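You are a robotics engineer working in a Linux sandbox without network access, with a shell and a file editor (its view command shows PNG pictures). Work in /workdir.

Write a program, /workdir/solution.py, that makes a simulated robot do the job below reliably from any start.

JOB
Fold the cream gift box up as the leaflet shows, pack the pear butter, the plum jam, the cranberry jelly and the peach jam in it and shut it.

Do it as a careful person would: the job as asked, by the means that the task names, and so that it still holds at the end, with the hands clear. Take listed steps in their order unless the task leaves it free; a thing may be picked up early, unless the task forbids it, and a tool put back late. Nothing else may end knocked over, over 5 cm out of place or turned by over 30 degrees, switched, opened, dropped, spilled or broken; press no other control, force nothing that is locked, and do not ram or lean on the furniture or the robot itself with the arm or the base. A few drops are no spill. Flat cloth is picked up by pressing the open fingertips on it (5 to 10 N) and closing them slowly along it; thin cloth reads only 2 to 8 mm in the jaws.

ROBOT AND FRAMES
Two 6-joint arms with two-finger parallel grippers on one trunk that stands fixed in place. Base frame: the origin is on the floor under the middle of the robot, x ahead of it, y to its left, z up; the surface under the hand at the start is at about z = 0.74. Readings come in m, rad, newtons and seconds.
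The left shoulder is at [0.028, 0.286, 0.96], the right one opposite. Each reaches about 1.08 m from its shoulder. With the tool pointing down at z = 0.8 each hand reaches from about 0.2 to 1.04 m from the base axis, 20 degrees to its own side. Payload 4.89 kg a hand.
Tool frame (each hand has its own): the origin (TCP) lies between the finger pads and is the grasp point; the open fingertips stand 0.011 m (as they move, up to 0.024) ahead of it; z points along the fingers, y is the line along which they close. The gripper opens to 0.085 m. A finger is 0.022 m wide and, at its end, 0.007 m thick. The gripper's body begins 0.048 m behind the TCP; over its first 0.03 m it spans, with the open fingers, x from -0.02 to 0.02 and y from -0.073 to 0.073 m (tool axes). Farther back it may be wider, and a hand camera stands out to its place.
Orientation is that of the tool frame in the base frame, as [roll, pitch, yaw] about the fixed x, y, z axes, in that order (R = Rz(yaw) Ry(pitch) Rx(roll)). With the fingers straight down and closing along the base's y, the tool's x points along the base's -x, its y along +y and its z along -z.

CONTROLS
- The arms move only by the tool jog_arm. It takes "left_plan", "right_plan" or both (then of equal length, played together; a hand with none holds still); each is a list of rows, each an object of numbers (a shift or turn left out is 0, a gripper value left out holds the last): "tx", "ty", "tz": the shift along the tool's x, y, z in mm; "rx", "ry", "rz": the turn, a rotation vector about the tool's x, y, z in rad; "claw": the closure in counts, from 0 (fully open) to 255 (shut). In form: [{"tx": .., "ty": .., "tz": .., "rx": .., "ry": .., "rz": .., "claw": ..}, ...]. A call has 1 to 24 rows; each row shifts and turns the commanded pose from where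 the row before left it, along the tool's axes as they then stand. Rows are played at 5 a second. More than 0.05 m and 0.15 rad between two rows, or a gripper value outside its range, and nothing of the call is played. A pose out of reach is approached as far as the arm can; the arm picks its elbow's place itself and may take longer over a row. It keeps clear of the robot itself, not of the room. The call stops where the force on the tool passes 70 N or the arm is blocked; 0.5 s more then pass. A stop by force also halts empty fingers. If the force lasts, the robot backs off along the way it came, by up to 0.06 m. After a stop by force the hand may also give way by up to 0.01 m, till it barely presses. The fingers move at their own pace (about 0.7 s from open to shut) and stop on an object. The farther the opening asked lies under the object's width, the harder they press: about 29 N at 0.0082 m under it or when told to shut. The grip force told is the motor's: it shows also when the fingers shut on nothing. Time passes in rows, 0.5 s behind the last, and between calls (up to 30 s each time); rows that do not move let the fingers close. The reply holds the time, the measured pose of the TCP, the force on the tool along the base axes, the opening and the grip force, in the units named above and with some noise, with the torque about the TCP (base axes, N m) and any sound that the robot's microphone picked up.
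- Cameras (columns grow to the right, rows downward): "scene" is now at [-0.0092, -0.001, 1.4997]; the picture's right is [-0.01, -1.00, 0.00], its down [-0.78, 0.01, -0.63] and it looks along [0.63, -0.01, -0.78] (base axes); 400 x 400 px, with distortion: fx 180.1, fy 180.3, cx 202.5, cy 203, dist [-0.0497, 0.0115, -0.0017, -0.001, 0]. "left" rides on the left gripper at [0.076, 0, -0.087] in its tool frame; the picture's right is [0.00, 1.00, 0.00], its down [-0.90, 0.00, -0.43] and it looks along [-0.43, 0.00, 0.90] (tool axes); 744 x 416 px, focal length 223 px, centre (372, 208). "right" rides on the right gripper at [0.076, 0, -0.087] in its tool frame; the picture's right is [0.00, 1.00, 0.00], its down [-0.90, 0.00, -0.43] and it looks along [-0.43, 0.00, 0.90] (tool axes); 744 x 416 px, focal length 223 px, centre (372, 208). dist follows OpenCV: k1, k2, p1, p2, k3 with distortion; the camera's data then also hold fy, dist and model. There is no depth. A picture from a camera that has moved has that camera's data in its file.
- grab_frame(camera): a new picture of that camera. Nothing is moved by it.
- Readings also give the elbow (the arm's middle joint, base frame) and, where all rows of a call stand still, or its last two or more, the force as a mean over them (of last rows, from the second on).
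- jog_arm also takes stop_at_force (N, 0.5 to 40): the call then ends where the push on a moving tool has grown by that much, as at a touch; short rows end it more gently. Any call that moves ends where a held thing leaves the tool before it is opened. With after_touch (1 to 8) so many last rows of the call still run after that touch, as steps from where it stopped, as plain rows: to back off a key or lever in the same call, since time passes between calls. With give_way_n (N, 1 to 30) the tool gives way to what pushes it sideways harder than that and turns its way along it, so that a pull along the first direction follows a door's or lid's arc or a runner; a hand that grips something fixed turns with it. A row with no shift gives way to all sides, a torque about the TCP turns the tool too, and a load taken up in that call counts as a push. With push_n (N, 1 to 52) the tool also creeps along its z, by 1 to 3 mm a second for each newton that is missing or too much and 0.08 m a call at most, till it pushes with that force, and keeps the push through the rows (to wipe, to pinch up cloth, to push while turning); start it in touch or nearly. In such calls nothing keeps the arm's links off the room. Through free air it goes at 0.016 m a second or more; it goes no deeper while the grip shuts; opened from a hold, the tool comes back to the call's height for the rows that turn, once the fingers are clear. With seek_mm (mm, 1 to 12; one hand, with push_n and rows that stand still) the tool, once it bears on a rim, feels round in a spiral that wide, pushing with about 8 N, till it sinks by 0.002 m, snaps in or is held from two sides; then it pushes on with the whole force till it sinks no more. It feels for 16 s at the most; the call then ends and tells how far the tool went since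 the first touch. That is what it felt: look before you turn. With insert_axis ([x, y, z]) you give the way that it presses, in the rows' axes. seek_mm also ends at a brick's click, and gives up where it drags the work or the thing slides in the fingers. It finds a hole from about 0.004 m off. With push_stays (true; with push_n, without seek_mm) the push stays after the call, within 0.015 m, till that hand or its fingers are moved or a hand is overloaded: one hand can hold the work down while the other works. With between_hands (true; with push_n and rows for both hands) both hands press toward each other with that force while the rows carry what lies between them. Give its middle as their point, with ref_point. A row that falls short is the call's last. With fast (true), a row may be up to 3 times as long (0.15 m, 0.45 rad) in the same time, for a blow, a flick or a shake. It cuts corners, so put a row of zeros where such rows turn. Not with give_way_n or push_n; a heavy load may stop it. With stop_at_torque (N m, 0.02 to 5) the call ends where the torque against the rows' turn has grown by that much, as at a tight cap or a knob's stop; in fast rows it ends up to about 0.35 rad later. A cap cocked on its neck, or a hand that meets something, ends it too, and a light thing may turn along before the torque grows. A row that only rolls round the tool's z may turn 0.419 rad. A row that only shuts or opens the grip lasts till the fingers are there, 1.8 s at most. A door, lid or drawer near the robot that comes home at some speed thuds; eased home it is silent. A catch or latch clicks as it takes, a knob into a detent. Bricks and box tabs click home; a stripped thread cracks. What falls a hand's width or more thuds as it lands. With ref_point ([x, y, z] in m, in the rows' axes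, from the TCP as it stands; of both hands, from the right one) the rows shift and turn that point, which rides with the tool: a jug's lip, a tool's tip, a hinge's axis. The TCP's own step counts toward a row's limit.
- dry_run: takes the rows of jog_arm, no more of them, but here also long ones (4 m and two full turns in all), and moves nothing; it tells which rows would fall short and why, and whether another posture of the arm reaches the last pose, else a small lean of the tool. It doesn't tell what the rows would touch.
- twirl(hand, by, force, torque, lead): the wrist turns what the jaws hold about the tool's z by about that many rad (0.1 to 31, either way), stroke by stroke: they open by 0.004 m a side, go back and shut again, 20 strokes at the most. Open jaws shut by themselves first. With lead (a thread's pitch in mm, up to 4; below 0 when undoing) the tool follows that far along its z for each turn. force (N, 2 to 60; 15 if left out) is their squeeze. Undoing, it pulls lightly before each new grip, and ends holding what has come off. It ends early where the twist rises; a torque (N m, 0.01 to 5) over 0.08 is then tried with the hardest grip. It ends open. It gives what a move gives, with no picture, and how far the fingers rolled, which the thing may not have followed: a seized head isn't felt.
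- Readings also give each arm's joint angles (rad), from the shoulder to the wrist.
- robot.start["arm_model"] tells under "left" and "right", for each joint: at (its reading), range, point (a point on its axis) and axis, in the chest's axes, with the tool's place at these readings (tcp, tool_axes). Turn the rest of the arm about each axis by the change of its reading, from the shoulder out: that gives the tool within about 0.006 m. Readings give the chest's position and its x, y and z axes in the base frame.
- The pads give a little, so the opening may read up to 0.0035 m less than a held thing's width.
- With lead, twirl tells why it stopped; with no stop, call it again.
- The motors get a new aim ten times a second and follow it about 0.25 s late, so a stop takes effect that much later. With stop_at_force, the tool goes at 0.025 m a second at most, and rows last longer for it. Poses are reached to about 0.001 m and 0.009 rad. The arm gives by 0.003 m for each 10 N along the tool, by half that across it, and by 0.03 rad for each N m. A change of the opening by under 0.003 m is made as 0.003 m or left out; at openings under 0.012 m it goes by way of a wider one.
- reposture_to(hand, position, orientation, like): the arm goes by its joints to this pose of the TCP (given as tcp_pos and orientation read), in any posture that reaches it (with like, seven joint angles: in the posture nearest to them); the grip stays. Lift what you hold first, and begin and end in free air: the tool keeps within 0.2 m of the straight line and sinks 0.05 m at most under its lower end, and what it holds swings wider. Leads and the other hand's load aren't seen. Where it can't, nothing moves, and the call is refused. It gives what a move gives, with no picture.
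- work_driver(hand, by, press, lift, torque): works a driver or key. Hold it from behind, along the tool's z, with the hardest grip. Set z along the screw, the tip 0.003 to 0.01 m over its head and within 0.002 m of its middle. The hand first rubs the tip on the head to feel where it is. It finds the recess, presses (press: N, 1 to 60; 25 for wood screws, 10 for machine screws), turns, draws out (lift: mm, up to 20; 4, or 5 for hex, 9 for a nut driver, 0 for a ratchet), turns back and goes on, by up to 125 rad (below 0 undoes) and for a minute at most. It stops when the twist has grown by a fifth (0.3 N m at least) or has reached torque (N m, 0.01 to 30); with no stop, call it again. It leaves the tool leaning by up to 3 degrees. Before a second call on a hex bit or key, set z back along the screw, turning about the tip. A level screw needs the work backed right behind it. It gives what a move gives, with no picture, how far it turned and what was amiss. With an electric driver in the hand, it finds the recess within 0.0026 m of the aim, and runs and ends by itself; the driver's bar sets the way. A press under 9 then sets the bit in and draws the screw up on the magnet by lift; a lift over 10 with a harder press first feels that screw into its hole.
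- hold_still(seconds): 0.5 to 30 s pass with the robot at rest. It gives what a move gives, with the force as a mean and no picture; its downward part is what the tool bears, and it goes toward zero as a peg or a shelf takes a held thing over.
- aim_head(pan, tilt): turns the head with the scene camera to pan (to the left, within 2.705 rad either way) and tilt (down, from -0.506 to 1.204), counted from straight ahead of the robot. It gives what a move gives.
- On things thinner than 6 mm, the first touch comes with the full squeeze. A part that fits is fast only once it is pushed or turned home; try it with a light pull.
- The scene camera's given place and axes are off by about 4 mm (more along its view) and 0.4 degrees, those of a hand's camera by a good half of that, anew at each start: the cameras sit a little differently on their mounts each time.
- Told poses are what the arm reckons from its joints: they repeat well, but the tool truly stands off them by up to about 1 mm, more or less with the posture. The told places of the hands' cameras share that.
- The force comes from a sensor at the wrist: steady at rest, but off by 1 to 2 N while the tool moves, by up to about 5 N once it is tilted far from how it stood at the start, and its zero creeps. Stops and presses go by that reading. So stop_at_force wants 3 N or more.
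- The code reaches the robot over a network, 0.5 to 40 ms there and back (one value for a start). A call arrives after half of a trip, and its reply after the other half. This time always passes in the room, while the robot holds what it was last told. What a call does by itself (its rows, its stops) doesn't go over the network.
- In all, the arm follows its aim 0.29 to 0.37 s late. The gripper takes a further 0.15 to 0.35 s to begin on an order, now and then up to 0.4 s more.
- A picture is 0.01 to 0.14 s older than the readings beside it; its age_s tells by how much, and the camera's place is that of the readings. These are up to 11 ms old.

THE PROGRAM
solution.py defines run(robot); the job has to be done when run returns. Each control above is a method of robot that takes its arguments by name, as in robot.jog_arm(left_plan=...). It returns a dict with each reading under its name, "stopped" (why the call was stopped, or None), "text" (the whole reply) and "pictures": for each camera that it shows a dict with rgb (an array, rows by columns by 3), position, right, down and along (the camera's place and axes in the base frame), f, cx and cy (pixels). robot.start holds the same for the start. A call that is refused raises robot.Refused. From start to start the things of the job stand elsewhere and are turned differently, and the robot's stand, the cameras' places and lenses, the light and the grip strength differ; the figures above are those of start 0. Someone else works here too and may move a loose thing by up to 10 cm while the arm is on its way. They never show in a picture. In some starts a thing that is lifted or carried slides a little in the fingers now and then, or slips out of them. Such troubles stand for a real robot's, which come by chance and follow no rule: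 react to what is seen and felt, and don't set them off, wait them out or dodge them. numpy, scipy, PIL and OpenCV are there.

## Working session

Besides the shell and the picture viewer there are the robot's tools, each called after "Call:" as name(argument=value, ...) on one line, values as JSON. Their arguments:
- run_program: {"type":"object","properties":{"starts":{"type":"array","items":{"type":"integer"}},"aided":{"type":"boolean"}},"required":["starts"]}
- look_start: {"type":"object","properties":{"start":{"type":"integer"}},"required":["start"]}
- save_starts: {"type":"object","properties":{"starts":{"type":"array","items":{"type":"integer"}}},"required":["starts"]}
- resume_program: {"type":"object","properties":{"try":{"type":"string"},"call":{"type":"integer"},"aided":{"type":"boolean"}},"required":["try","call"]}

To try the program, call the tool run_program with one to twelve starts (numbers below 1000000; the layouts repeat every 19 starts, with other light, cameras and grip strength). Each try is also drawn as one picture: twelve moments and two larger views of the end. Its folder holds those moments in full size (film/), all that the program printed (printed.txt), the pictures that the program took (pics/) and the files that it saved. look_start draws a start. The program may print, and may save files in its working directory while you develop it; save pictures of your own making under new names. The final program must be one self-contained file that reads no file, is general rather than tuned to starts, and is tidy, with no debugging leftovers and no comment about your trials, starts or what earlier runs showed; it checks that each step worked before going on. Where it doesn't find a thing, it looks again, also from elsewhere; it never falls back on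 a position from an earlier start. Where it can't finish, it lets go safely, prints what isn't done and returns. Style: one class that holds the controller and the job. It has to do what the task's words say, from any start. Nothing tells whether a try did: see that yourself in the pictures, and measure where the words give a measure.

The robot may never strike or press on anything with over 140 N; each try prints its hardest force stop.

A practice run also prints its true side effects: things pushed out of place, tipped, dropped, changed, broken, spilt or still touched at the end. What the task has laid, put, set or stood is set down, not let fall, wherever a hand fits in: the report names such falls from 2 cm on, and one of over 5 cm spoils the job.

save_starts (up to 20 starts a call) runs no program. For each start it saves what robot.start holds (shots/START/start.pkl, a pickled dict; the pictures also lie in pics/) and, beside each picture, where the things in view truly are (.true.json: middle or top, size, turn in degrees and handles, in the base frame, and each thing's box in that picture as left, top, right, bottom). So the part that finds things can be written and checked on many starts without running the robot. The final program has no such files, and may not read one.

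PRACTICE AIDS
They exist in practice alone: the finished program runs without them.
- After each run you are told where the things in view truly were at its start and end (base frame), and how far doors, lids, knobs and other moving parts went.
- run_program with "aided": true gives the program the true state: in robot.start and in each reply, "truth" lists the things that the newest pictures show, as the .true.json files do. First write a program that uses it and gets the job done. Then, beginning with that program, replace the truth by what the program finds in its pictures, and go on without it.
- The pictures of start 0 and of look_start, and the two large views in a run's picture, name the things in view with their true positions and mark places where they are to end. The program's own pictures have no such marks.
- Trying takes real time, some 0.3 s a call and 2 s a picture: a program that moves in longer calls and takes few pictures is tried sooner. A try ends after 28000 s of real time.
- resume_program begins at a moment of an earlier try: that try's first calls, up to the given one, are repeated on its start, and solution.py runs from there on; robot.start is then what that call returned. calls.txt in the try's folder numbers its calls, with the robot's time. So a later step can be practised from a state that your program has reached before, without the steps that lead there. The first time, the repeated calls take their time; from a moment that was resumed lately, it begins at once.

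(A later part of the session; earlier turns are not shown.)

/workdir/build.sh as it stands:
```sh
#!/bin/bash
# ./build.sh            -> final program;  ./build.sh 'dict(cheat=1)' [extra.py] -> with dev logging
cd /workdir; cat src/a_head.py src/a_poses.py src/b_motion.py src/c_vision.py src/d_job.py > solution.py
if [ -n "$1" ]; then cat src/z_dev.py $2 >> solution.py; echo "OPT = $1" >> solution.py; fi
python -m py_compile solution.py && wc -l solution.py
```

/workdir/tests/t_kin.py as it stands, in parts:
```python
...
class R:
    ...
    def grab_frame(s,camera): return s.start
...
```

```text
truly, at the start (base frame, m): cream gift box middle [0.747, -0.149, 0.741], turned -69.0 degrees; pear butter middle [0.764, 0.345, 0.758], turned 136.0 degrees; cream gift box inside top [0.751, -0.147, 0.742], turned -69.0 degrees; plum jam middle [0.977, 0.115, 0.758], turned 137.0 degrees; cranberry jelly middle [0.637, -0.413, 0.758], turned -81.0 degrees; peach jam middle [0.764, -0.446, 0.758], turned -71.0 degrees; cream gift box left inner wall middle [0.679, 0.032, 0.741], turned to 0.0 degrees (shut 90.0, open 0.0); cream gift box left wall top middle [0.691, 0.001, 0.741], turned to 0.0 degrees (shut 90.0, open 0.0); cream gift box right front ear middle [0.709, -0.289, 0.741], turned to -0.0 degrees (shut 90.0, open 0.0); cream gift box left outer wall middle [0.702, -0.03, 0.741], turned to -0.0 degrees (shut 90.0, open 0.0); cream gift box front wall middle [0.666, -0.179, 0.741], turned to 0.0 degrees (shut 90.0, open 0.0); cream gift box left front ear middle [0.626, -0.068, 0.741], turned to -0.0 degrees (shut 90.0, open 0.0); cream gift box left back ear middle [0.785, -0.008, 0.741], turned to 0.0 degrees (shut 90.0, open 0.0); cream gift box right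 outer wall middle [0.792, -0.268, 0.741], turned to -0.0 degrees (shut 90.0, open 0.0); cream gift box right wall top middle [0.803, -0.299, 0.741], turned to 0.0 degrees (shut 90.0, open 0.0); cream gift box right inner wall middle [0.815, -0.33, 0.741], turned to 0.0 degrees (shut 90.0, open 0.0)
truly, at the end (base frame, m): cream gift box left wall top middle [0.697, 0.098, 0.803], turned to 88.9 degrees (shut 90.0, open 0.0); cream gift box right wall top middle [0.701, -0.09, 0.803], turned to 89.0 degrees (shut 90.0, open 0.0); cream gift box left outer wall middle [0.696, 0.1, 0.772], turned to 89.6 degrees (shut 90.0, open 0.0); cream gift box right outer wall middle [0.701, -0.092, 0.772], turned to 89.6 degrees (shut 90.0, open 0.0); cream gift box right lid wing middle [0.701, -0.084, 0.778], turned to 88.3 degrees (shut 90.0, open 0.0); cream gift box left inner wall middle [0.697, 0.095, 0.773], turned to 90.5 degrees (shut 90.0, open 0.0); cream gift box right inner wall middle [0.701, -0.087, 0.773], turned to 91.1 degrees (shut 90.0, open 0.0); cream gift box lid middle [0.699, 0.004, 0.801], turned to 90.9 degrees (shut 90.0, open 0.0); cream gift box front wall middle [0.642, 0.002, 0.772], turned to 89.2 degrees (shut 90.0, open 0.0); cream gift box tuck flap middle [0.645, 0.002, 0.771], turned to 88.7 degrees (shut 90.0, open 0.0); cream gift box back wall middle [0.754, 0.005, 0.772], turned to 91.2 degrees (shut 90.0, open 0.0)
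truly, parts that move: cream gift box left inner wall turns from 90 (shut) to 0 (open) degrees: 0 at the start, 0 to 107 on the way, 90.5 at the end; cream gift box left wall top turns from 90 (shut) to 0 (open) degrees: 0 at the start, -0.9 to 103.8 on the way, 88.9 at the end; cream gift box right front ear turns from 90 (shut) to 0 (open) degrees: -0 at the start, -27.7 to 151.6 on the way, 89.5 at the end; cream gift box left outer wall turns from 90 (shut) to 0 (open) degrees: -0 at the start, -0.1 to 90.4 on the way, 89.6 at the end; cream gift box front wall turns from 90 (shut) to 0 (open) degrees: 0 at the start, 0 to 149 on the way, 89.2 at the end; cream gift box left front ear turns from 90 (shut) to 0 (open) degrees: -0 at the start, -27.7 to 149.9 on the way, 89.5 at the end; cream gift box left back ear turns from 90 (shut) to 0 (open) degrees: 0 at the start, -27.6 to 156.9 on the way, 89.5 at the end; cream gift box right outer wall turns from 90 (shut) to 0 (open) degrees: -0 at the start, -0.1 to 90.4 on the way, 89.6 at the end
The box is folded, packed and shut.

start 326: the program ran to its end; ended at 918 s after 421 calls; force stops 0; side effects: none; picture: runs/063_start326/film.png
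truly, at the start (base frame, m): cream gift box middle [0.717, 0.041, 0.741], turned -115.0 degrees; pear butter middle [0.916, 0.381, 0.758], turned 136.0 degrees; cream gift box inside top [0.721, 0.04, 0.742], turned -115.0 degrees; plum jam middle [0.811, 0.269, 0.758], turned 153.0 degrees; cranberry jelly middle [0.892, -0.278, 0.758], turned 65.0 degrees; peach jam middle [0.777, -0.366, 0.758], turned 146.0 degrees; cream gift box left front ear middle [0.688, 0.184, 0.741], turned to -0.0 degrees (shut 90.0, open 0.0); cream gift box left inner wall middle [0.797, 0.217, 0.741], turned to 0.0 degrees (shut 90.0, open 0.0); cream gift box left wall top middle [0.783, 0.187, 0.741], turned to 0.0 degrees (shut 90.0, open 0.0); cream gift box left outer wall middle [0.77, 0.157, 0.741], turned to -0.0 degrees (shut 90.0, open 0.0); cream gift box front wall middle [0.638, 0.077, 0.741], turned to 0.0 degrees (shut 90.0, open 0.0); cream gift box right inner wall middle [0.637, -0.134, 0.741], turned to 0.0 degrees (shut 90.0, open 0.0); cream gift box right wall top middle [0.65, -0.105, 0.741], turned to 0.0 degrees (shut 90.0, open 0.0); cream gift box right back ear middle [0.746, -0.102, 0.741], turned to 0.0 degrees (shut 90.0, open 0.0); cream gift box right outer wall middle [0.664, -0.074, 0.741], turned to -0.0 degrees (shut 90.0, open 0.0); cream gift box left back ear middle [0.844, 0.113, 0.741], turned to 0.0 degrees (shut 90.0, open 0.0)
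truly, at the end (base frame, m): cream gift box left wall top middle [0.701, 0.093, 0.803], turned to 88.6 degrees (shut 90.0, open 0.0); cream gift box right wall top middle [0.702, -0.094, 0.803], turned to 88.4 degrees (shut 90.0, open 0.0); cream gift box left outer wall middle [0.701, 0.096, 0.772], turned to 89.6 degrees (shut 90.0, open 0.0); cream gift box right outer wall middle [0.702, -0.097, 0.772], turned to 89.6 degrees (shut 90.0, open 0.0); cream gift box right lid wing middle [0.701, -0.089, 0.778], turned to 88.3 degrees (shut 90.0, open 0.0); cream gift box left inner wall middle [0.701, 0.09, 0.773], turned to 90.8 degrees (shut 90.0, open 0.0); cream gift box right inner wall middle [0.702, -0.092, 0.773], turned to 91.6 degrees (shut 90.0, open 0.0); cream gift box lid middle [0.701, 0.0, 0.801], turned to 90.9 degrees (shut 90.0, open 0.0); cream gift box front wall middle [0.645, -0.001, 0.772], turned to 89.2 degrees (shut 90.0, open 0.0); cream gift box tuck flap middle [0.647, -0.001, 0.771], turned to 88.7 degrees (shut 90.0, open 0.0); cream gift box back wall middle [0.757, 0.0, 0.772], turned to 91.2 degrees (shut 90.0, open 0.0)
truly, parts that move: cream gift box left front ear turns from 90 (shut) to 0 (open) degrees: -0 at the start, -27.7 to 149.9 on the way, 89.5 at the end; cream gift box left inner wall turns from 90 (shut) to 0 (open) degrees: 0 at the start, 0 to 103.7 on the way, 90.8 at the end; cream gift box left wall top turns from 90 (shut) to 0 (open) degrees: 0 at the start, -0.8 to 104 on the way, 88.6 at the end; cream gift box left outer wall turns from 90 (shut) to 0 (open) degrees: -0 at the start, -0.1 to 90.4 on the way, 89.6 at the end; cream gift box front wall turns from 90 (shut) to 0 (open) degrees: 0 at the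 start, 0 to 149.6 on the way, 89.2 at the end; cream gift box right inner wall turns from 90 (shut) to 0 (open) degrees: 0 at the start, 0 to 105.7 on the way, 91.6 at the end; cream gift box right wall top turns from 90 (shut) to 0 (open) degrees: 0 at the start, 0 to 102.4 on the way, 88.4 at the end; cream gift box right back ear turns from 90 (shut) to 0 (open) degrees: 0 at the start, -27.6 to 147.1 on the way, 89.5 at the end
The box is folded, packed and shut.

start 327: the program ran to its end; ended at 929 s after 414 calls; force stops 0; side effects: none; picture: runs/063_start327/film.png
truly, at the start (base frame, m): cream gift box middle [0.664, -0.123, 0.741], turned -95.0 degrees; pear butter middle [0.653, 0.338, 0.758], turned -14.0 degrees; cream gift box inside top [0.668, -0.124, 0.742], turned -95.0 degrees; plum jam middle [0.601, 0.222, 0.758], turned 136.0 degrees; cranberry jelly middle [0.767, -0.443, 0.758], turned -163.0 degrees; peach jam middle [0.834, -0.356, 0.758], turned -119.0 degrees; cream gift box left front ear middle [0.59, 0.002, 0.741], turned to -0.0 degrees (shut 90.0, open 0.0); cream gift box left inner wall middle [0.682, 0.069, 0.741], turned to 0.0 degrees (shut 90.0, open 0.0); cream gift box right inner wall middle [0.647, -0.316, 0.741], turned to 0.0 degrees (shut 90.0, open 0.0); cream gift box right wall top middle [0.65, -0.283, 0.741], turned to 0.0 degrees (shut 90.0, open 0.0); cream gift box left wall top middle [0.679, 0.036, 0.741], turned to 0.0 degrees (shut 90.0, open 0.0); cream gift box right front ear middle [0.569, -0.233, 0.741], turned to -0.0 degrees (shut 90.0, open 0.0); cream gift box right outer wall middle [0.653, -0.25, 0.741], turned to -0.0 degrees (shut 90.0, open 0.0); cream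 gift box left outer wall middle [0.676, 0.003, 0.741], turned to -0.0 degrees (shut 90.0, open 0.0); cream gift box right back ear middle [0.739, -0.248, 0.741], turned to 0.0 degrees (shut 90.0, open 0.0); cream gift box front wall middle [0.578, -0.116, 0.741], turned to 0.0 degrees (shut 90.0, open 0.0)
truly, at the end (base frame, m): cream gift box right wall top middle [0.699, -0.09, 0.803], turned to 89.3 degrees (shut 90.0, open 0.0); cream gift box left wall top middle [0.698, 0.097, 0.803], turned to 88.6 degrees (shut 90.0, open 0.0); cream gift box right outer wall middle [0.699, -0.093, 0.772], turned to 89.6 degrees (shut 90.0, open 0.0); cream gift box right lid wing middle [0.698, -0.085, 0.778], turned to 88.4 degrees (shut 90.0, open 0.0); cream gift box left outer wall middle [0.698, 0.099, 0.772], turned to 89.6 degrees (shut 90.0, open 0.0); cream gift box right inner wall middle [0.699, -0.088, 0.773], turned to 90.7 degrees (shut 90.0, open 0.0); cream gift box left inner wall middle [0.698, 0.094, 0.773], turned to 90.8 degrees (shut 90.0, open 0.0); cream gift box lid middle [0.698, 0.003, 0.801], turned to 90.9 degrees (shut 90.0, open 0.0); cream gift box front wall middle [0.642, 0.003, 0.772], turned to 89.2 degrees (shut 90.0, open 0.0); cream gift box tuck flap middle [0.644, 0.003, 0.771], turned to 88.7 degrees (shut 90.0, open 0.0); leaflet middle [1.065, -0.248, 0.873], turned -107.0 degrees
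truly, parts that move: cream gift box left front ear turns from 90 (shut) to 0 (open) degrees: -0 at the start, -27.7 to 150.6 on the way, 89.5 at the end; cream gift box left inner wall turns from 90 (shut) to 0 (open) degrees: 0 at the start, 0 to 104.5 on the way, 90.8 at the end; cream gift box right inner wall turns from 90 (shut) to 0 (open) degrees: 0 at the start, 0 to 95.7 on the way, 90.7 at the end; cream gift box right wall top turns from 90 (shut) to 0 (open) degrees: 0 at the start, 0 to 103.5 on the way, 89.3 at the end; cream gift box left wall top turns from 90 (shut) to 0 (open) degrees: 0 at the start, -0.8 to 103.8 on the way, 88.6 at the end; cream gift box right front ear turns from 90 (shut) to 0 (open) degrees: -0 at the start, -27.7 to 150.1 on the way, 89.5 at the end; cream gift box right outer wall turns from 90 (shut) to 0 (open) degrees: -0 at the start, -0.1 to 90.4 on the way, 89.6 at the end; cream gift box left outer wall turns from 90 (shut) to 0 (open) degrees: -0 at the start, -0.1 to 90.4 on the way, 89.6 at the end
The box is folded, packed and shut.
```

```bash
cd /workdir; ls runs/063_start317/pics | grep png | tr '\n' ' ' | sed 's/\.png//g; s/_left/L/g; s/_right/R/g'; echo; grep grab_frame runs/063_start317/calls.txt | awk '{printf "%s@%d ", $1, $2}'; echo; python3 - <<'E'
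from PIL import Image, ImageDraw
import glob
W=Image.new('RGB',(6*240,2*260))
for i,n in enumerate(range(316,328)):
    fs=sorted(glob.glob(f'runs/063_start{n}/pics/*_right.png'))
    im=Image.open(fs[-4]).crop((290,110,450,283)).resize((240,260),Image.LANCZOS)
    ImageDraw.Draw(im).text((4,4),str(n),fill='yellow'); W.paste(im,(240*(i%6),260*(i//6)))
W.save('/tmp/a.png')
E
```

```text
000L 000R 000_scene 002L 003R 006L 007R 011L 026L 041R 055L 056R 058L 059R 080L 081R 100L 101R 123L 124R 146L 147R 168L 169R 193L 194R 212L 213R 263L 264R 281L 282R 300L 301R 338L 339R 348L 349R 354L 379L 380R 383L 384R 388L 389R 391L 392R 394L 395R 397L 398R 400L 401R 404L 405R 408L 411L 416L 421L 429L 430R 434L 435R 439L 440R 442L 443R 446L 463L 464R 468L 485L 486R 490R 506L 507R 511R 528L 529R 541L 542R 559L 560R 586L 587R 589L 590R 
2@1 3@1 5@5 6@5 9@11 21@31 33@52 44@69 45@69 47@73 48@73 64@102 65@102 81@128 82@128 100@167 101@167 119@235 120@235 138@302 139@302 160@349 161@349 177@389 178@389 224@480 225@480 241@523 242@523 258@562 259@562 294@630 295@630 304@652 305@652 309@659 333@694 334@694 337@700 338@700 342@709 343@709 345@712 346@712 348@717 349@717 351@720 352@720 354@726 355@726 357@729 358@729 361@735 364@738 369@745 374@751 382@765 383@765 386@771 387@771 391@779 392@779 394@782 395@783 398@787 414@817 415@817 419@824 435@854 436@854 440@861 456@890 457@890 461@897 477@924 478@924 489@948 490@948 506@1015 507@1015 532@1088 533@1088 535@1090 536@1090 
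```

View /tmp/a.png

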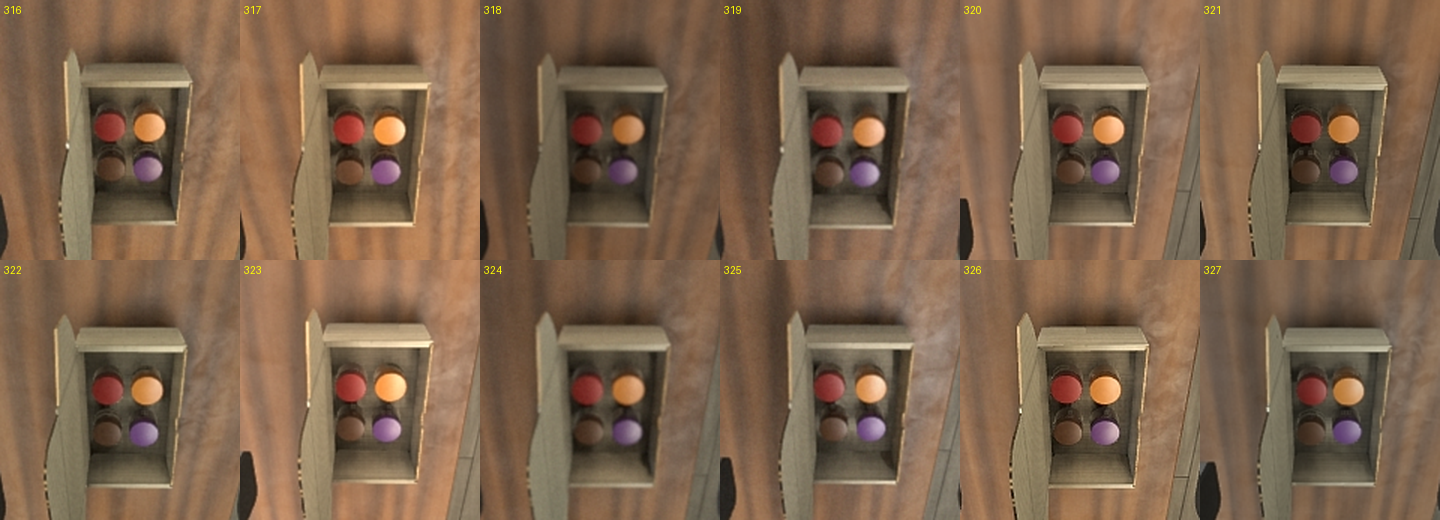

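```bash
cd /workdir/runs/063_start317; python3 - <<'E'
from PIL import Image, ImageDraw
names=['349_right','354_left','380_right','384_right','389_right','394_left','408_left','411_left','416_left','421_left','430_right','435_right','439_left','446_left','464_right']
W=Image.new('RGB',(3*496,5*277))
for i,n in enumerate(names):
    im=Image.open(f'pics/{n}.png').resize((496,277),Image.LANCZOS)
    ImageDraw.Draw(im).text((4,4),n,fill='yellow'); W.paste(im,(496*(i%3),277*(i//3)))
W.save('/tmp/a.png')
E
sed -n 305,400p calls.txt | awk '{printf "%s:%.1f%s ", $1,$2,($4=="grab_frame"?"P":"")}'
```

```text
305:652.8P 306:656.6 307:658.1 308:659.6 309:659.6P 310:660.9 311:662.9 312:664.8 313:665.8 314:667.2 315:670.8 316:672.1 317:673.1 318:674.1 319:675.2 320:676.3 321:677.4 322:678.5 323:679.6 324:680.8 325:682.8 326:684.0 327:685.0 328:687.1 329:688.3 330:689.1 331:691.1 332:694.7 333:694.8P 334:694.8P 335:698.6 336:700.6 337:700.7P 338:700.7P 339:706.2 340:707.3 341:709.3 342:709.3P 343:709.4P 344:712.8 345:712.9P 346:712.9P 347:717.0 348:717.0P 349:717.1P 350:720.5 351:720.5P 352:720.6P 353:726.7 354:726.7P 355:726.8P 356:729.4 357:729.4P 358:729.5P 359:734.1 360:735.5 361:735.5P 362:737.6 363:738.9 364:738.9P 365:740.2 366:742.3 367:743.5 368:745.1 369:745.2P 370:748.3 371:749.5 372:750.7 373:751.8 374:751.8P 375:755.5 376:757.1 377:758.3 378:759.2 379:760.0 380:761.8 381:765.2 382:765.3P 383:765.3P 384:769.1 385:771.1 386:771.2P 387:771.2P 388:776.3 389:777.3 390:779.4 391:779.4P 392:779.4P 393:782.9 394:782.9P 395:783.0P 396:785.8 397:787.2 398:787.2P 399:788.5 400:790.5 
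```

View /tmp/a.png

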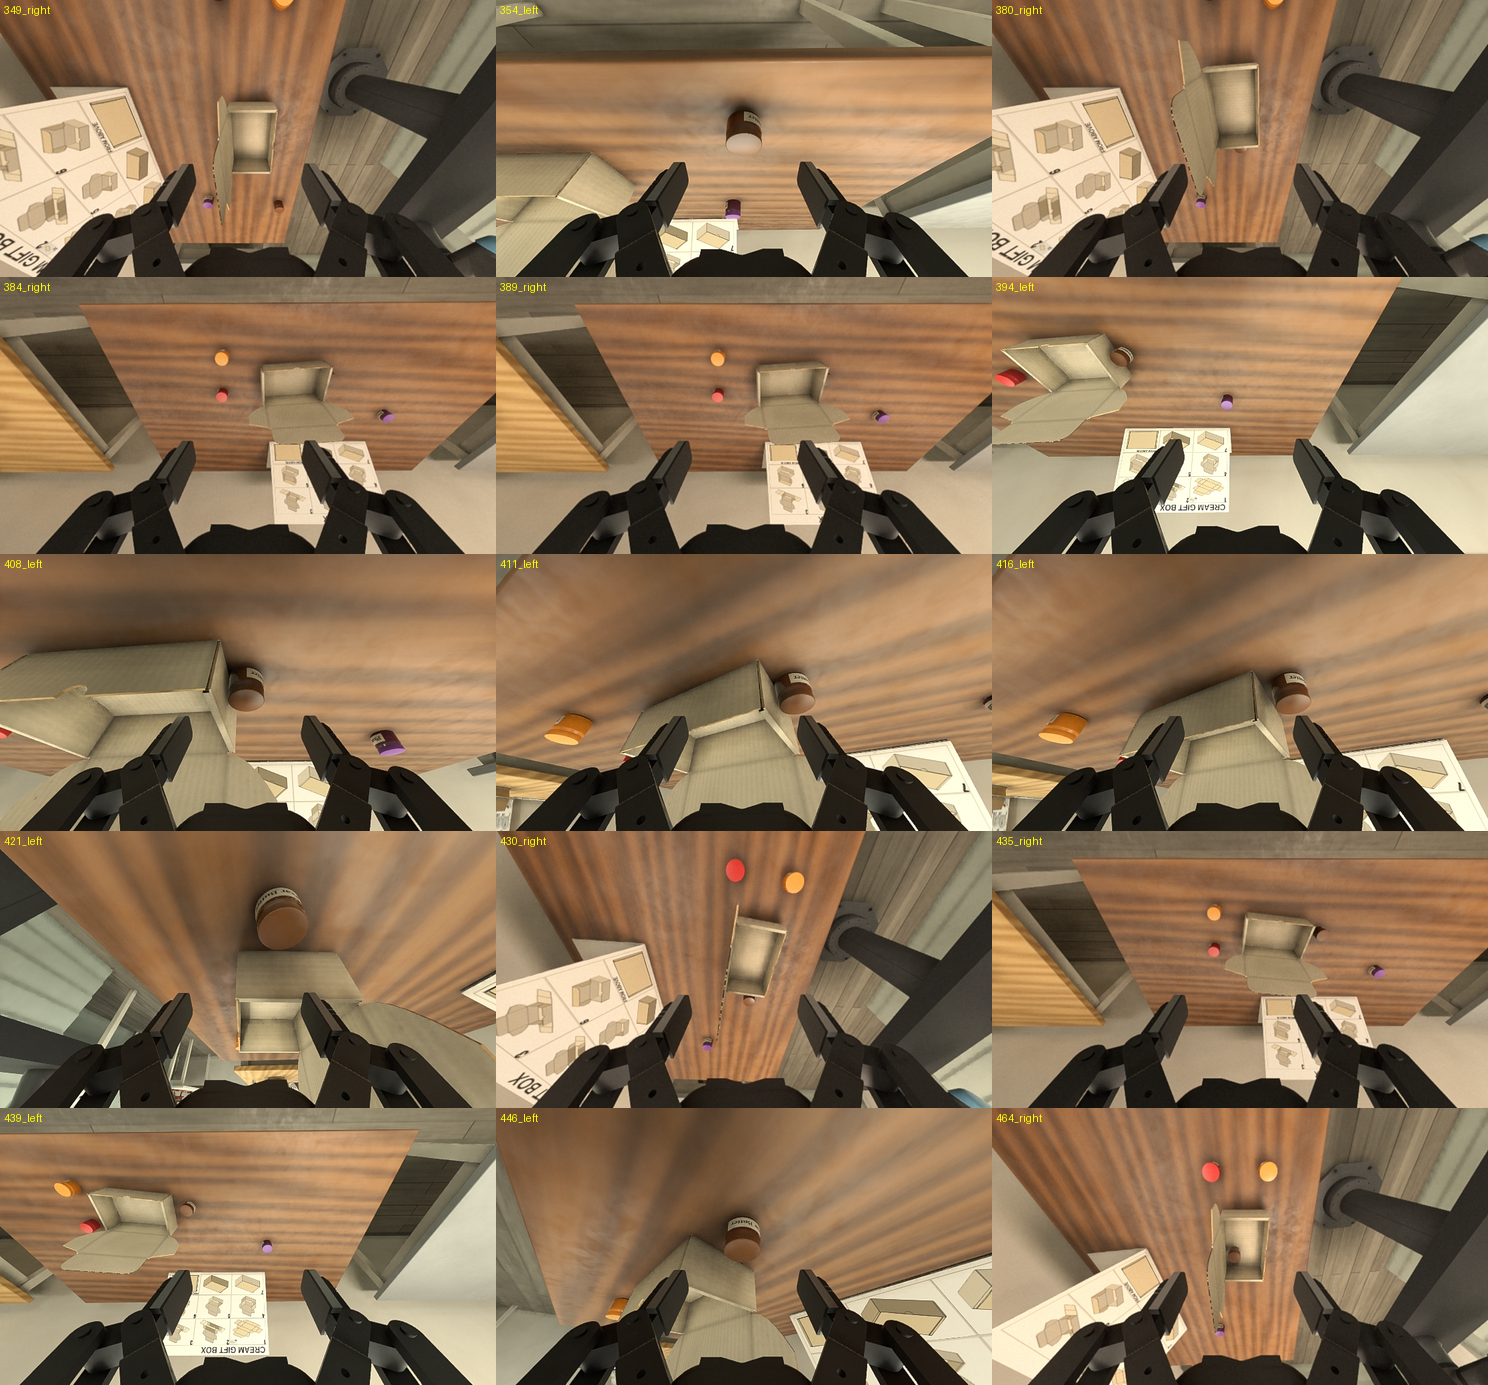

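```bash
cd /workdir; cat > solution.py <<'E'
def run(robot):
    r = robot.start
    print(r['left_tcp_pos'], r['left_force'], r['left_finger_gap'])
    robot.grab_frame(camera='right'); robot.grab_frame(camera='left')
E
```

```text
(no output)
```

Call:
resume_program(try="063_start317", call=314)

```text
start 317: the program ran to its end; ended at 667 s after 2 calls; force stops 0; side effects: gift pear butter is still touched; picture: runs/064_start317/film.png
truly, at the start (base frame, m): cream gift box middle [0.661, 0.016, 0.741], turned -108.0 degrees; pear butter middle [0.568, 0.218, 0.758], turned -166.0 degrees; cream gift box inside top [0.665, 0.014, 0.742], turned -108.0 degrees; plum jam middle [0.88, 0.263, 0.758], turned 26.0 degrees; cranberry jelly middle [0.77, -0.308, 0.758], turned 20.0 degrees; peach jam middle [0.653, -0.27, 0.758], turned -36.0 degrees; cream gift box left front ear middle [0.615, 0.154, 0.741], turned to -0.0 degrees (shut 90.0, open 0.0); cream gift box right inner wall middle [0.603, -0.169, 0.741], turned to 0.0 degrees (shut 90.0, open 0.0); cream gift box front wall middle [0.579, 0.042, 0.741], turned to 0.0 degrees (shut 90.0, open 0.0); cream gift box right wall top middle [0.613, -0.137, 0.741], turned to 0.0 degrees (shut 90.0, open 0.0); cream gift box left outer wall middle [0.7, 0.137, 0.741], turned to -0.0 degrees (shut 90.0, open 0.0); cream gift box left wall top middle [0.71, 0.168, 0.741], turned to 0.0 degrees (shut 90.0, open 0.0); cream gift box left inner wall middle [0.719, 0.2, 0.741], turned to 0.0 degrees (shut 90.0, open 0.0); cream gift box right back ear middle [0.707, -0.123, 0.741], turned to 0.0 degrees (shut 90.0, open 0.0); cream gift box right outer wall middle [0.623, -0.106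, 0.741], turned to -0.0 degrees (shut 90.0, open 0.0); cream gift box right lid wing middle [0.794, -0.143, 0.741], turned to 0.0 degrees (shut 90.0, open 0.0)
truly, at the end (base frame, m): cream gift box middle [0.702, 0.005, 0.741], turned -90.0 degrees; pear butter middle [0.652, 0.32, 0.758], turned -173.0 degrees; cream gift box inside top [0.706, 0.005, 0.742], turned -90.0 degrees; plum jam middle [0.86, 0.291, 0.758], turned 27.0 degrees; cranberry jelly middle [0.77, -0.308, 0.758], turned 20.0 degrees; peach jam middle [0.648, -0.295, 0.758], turned -36.0 degrees; cream gift box right lid wing middle [0.76, -0.106, 0.859], turned to 0.0 degrees (shut 90.0, open 0.0); cream gift box right wall top middle [0.702, -0.089, 0.803], turned to 88.7 degrees (shut 90.0, open 0.0); cream gift box right outer wall middle [0.702, -0.091, 0.772], turned to 89.6 degrees (shut 90.0, open 0.0); cream gift box left outer wall middle [0.701, 0.101, 0.772], turned to 89.6 degrees (shut 90.0, open 0.0); cream gift box left wall top middle [0.701, 0.099, 0.803], turned to 88.8 degrees (shut 90.0, open 0.0); cream gift box left inner wall middle [0.701, 0.096, 0.773], turned to 90.5 degrees (shut 90.0, open 0.0); cream gift box left back ear middle [0.733, 0.099, 0.771], turned to 89.5 degrees (shut 90.0, open 0.0); cream gift box left lid wing middle [0.759, 0.116, 0.859], turned to 0.0 degrees (shut 90.0, open 0.0); cream gift box tuck flap middle [0.76, 0.005, 0.941], turned to 0.7 degrees (shut 90.0, open 0.0); cream gift box lid middle [0.759, 0.005, 0.858], turned to -0.0 degrees (shut 90.0, open 0.0)
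truly, parts that move: cream gift box left front ear turns from 90 (shut) to 0 (open) degrees: -0 at the start, -25.3 to 152.5 on the way, 89.5 at the end; cream gift box right inner wall turns from 90 (shut) to 0 (open) degrees: 0 at the start, 0 to 107.6 on the way, 91.7 at the end; cream gift box front wall turns from 90 (shut) to 0 (open) degrees: 0 at the start, 0 to 148.2 on the way, 89.1 at the end; cream gift box right wall top turns from 90 (shut) to 0 (open) degrees: 0 at the start, 0 to 103.9 on the way, 88.7 at the end; cream gift box left outer wall turns from 90 (shut) to 0 (open) degrees: -0 at the start, -0.1 to 90.4 on the way, 89.6 at the end; cream gift box left wall top turns from 90 (shut) to 0 (open) degrees: 0 at the start, -0.8 to 104 on the way, 88.8 at the end; cream gift box left inner wall turns from 90 (shut) to 0 (open) degrees: 0 at the start, 0 to 95.5 on the way, 90.5 at the end; cream gift box right back ear turns from 90 (shut) to 0 (open) degrees: 0 at the start, -26.2 to 150.6 on the way, 89.5 at the end
[0.6513, 0.3201, 0.7938] [-0.6, 0.2, 1.1] 0.0375
```

```bash
cd /workdir; cp final_063.py solution.py
```

```text
(no output)
```

```bash
cd /workdir && cmp solution.py final_063.py && echo same && wc -l solution.py && ls && cat resume.sh res2.sh build.sh
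```

```text
same
1341 solution.py
__pycache__
arm.py
brief.sh
build.sh
ed.py
exp
exp2
final_052.py
final_063.py
geo.py
lib.py
lid.sh
mk.sh
model.py
pics
res2.sh
resume.sh
runs
sheet.py
shots
solution.py
src
src_040
src_049
src_051
src_052
src_063
start0
stat.sh
tests
view
#!/bin/bash
# ./resume.sh RUN CALL 'step name' [count] [extra.py]  -> dev build that resumes at a step's start
cd /workdir; S=$(python -c "import pickle;print(repr(open('runs/$1/state_%03d.pkl'%$2,'rb').read()))")
./build.sh "dict(n=$2,step=\"$3\",count=${4:-99},state=$S)" $5
#!/bin/bash
# ./res2.sh RUN STATECALL CALL extra.py  -> dev build that runs main(j) from any call, with the state of an earlier step
cd /workdir; S=$(python -c "import pickle;print(repr(open('runs/$1/state_%03d.pkl'%$2,'rb').read()))")
./build.sh "dict(n=$3,step='shut the lid',main=main,state=$S)" $4
#!/bin/bash
# ./build.sh            -> final program;  ./build.sh 'dict(cheat=1)' [extra.py] -> with dev logging
cd /workdir; cat src/a_head.py src/a_poses.py src/b_motion.py src/c_vision.py src/d_job.py > solution.py
if [ -n "$1" ]; then cat src/z_dev.py $2 >> solution.py; echo "OPT = $1" >> solution.py; fi
python -m py_compile solution.py && wc -l solution.py
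```

```bash
cd /workdir && ls runs | tail -20 && ls runs/063_start317 && sed -n 300,345p runs/063_start317/calls.txt | cut -c1-260 && cat runs/063_start317/printed.txt
```

```text
061_start310
061_start311
061_start312
061_start313
061_start314
061_start315
062_start310
063_start316
063_start317
063_start318
063_start319
063_start320
063_start321
063_start322
063_start323
063_start324
063_start325
063_start326
063_start327
064_start317
calls.txt
film
film.png
pics
printed.txt
solution.py
300 646.4 s jog_arm
301 647.5 s jog_arm
302 649.3 s jog_arm
303 652.7 s jog_arm
304 652.8 s grab_frame
305 652.8 s grab_frame
306 656.6 s jog_arm
307 658.1 s jog_arm
308 659.6 s jog_arm
309 659.6 s grab_frame
310 660.9 s jog_arm
311 662.9 s jog_arm
312 664.8 s jog_arm
313 665.8 s jog_arm
314 667.2 s jog_arm
315 670.8 s jog_arm
316 672.1 s jog_arm
317 673.1 s jog_arm
318 674.1 s jog_arm
319 675.2 s jog_arm
320 676.3 s jog_arm
321 677.4 s jog_arm
322 678.5 s jog_arm
323 679.6 s jog_arm
324 680.8 s jog_arm
325 682.8 s jog_arm
326 684.0 s jog_arm
327 685.0 s jog_arm
328 687.1 s jog_arm
329 688.3 s jog_arm
330 689.1 s jog_arm
331 691.1 s jog_arm
332 694.7 s jog_arm
333 694.8 s grab_frame
334 694.8 s grab_frame
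335 698.6 s jog_arm
336 700.6 s jog_arm
337 700.7 s grab_frame
338 700.7 s grab_frame
339 706.2 s jog_arm
340 707.3 s jog_arm
341 709.3 s jog_arm
342 709.3 s grab_frame
343 709.4 s grab_frame
344 712.8 s jog_arm
345 712.9 s grab_frame
Trouble: there is no room in the box for the pear butter.
Trouble: the pear butter was not gripped.
Trouble: a move was stopped: out of reach.
The box is folded, packed and shut.
```

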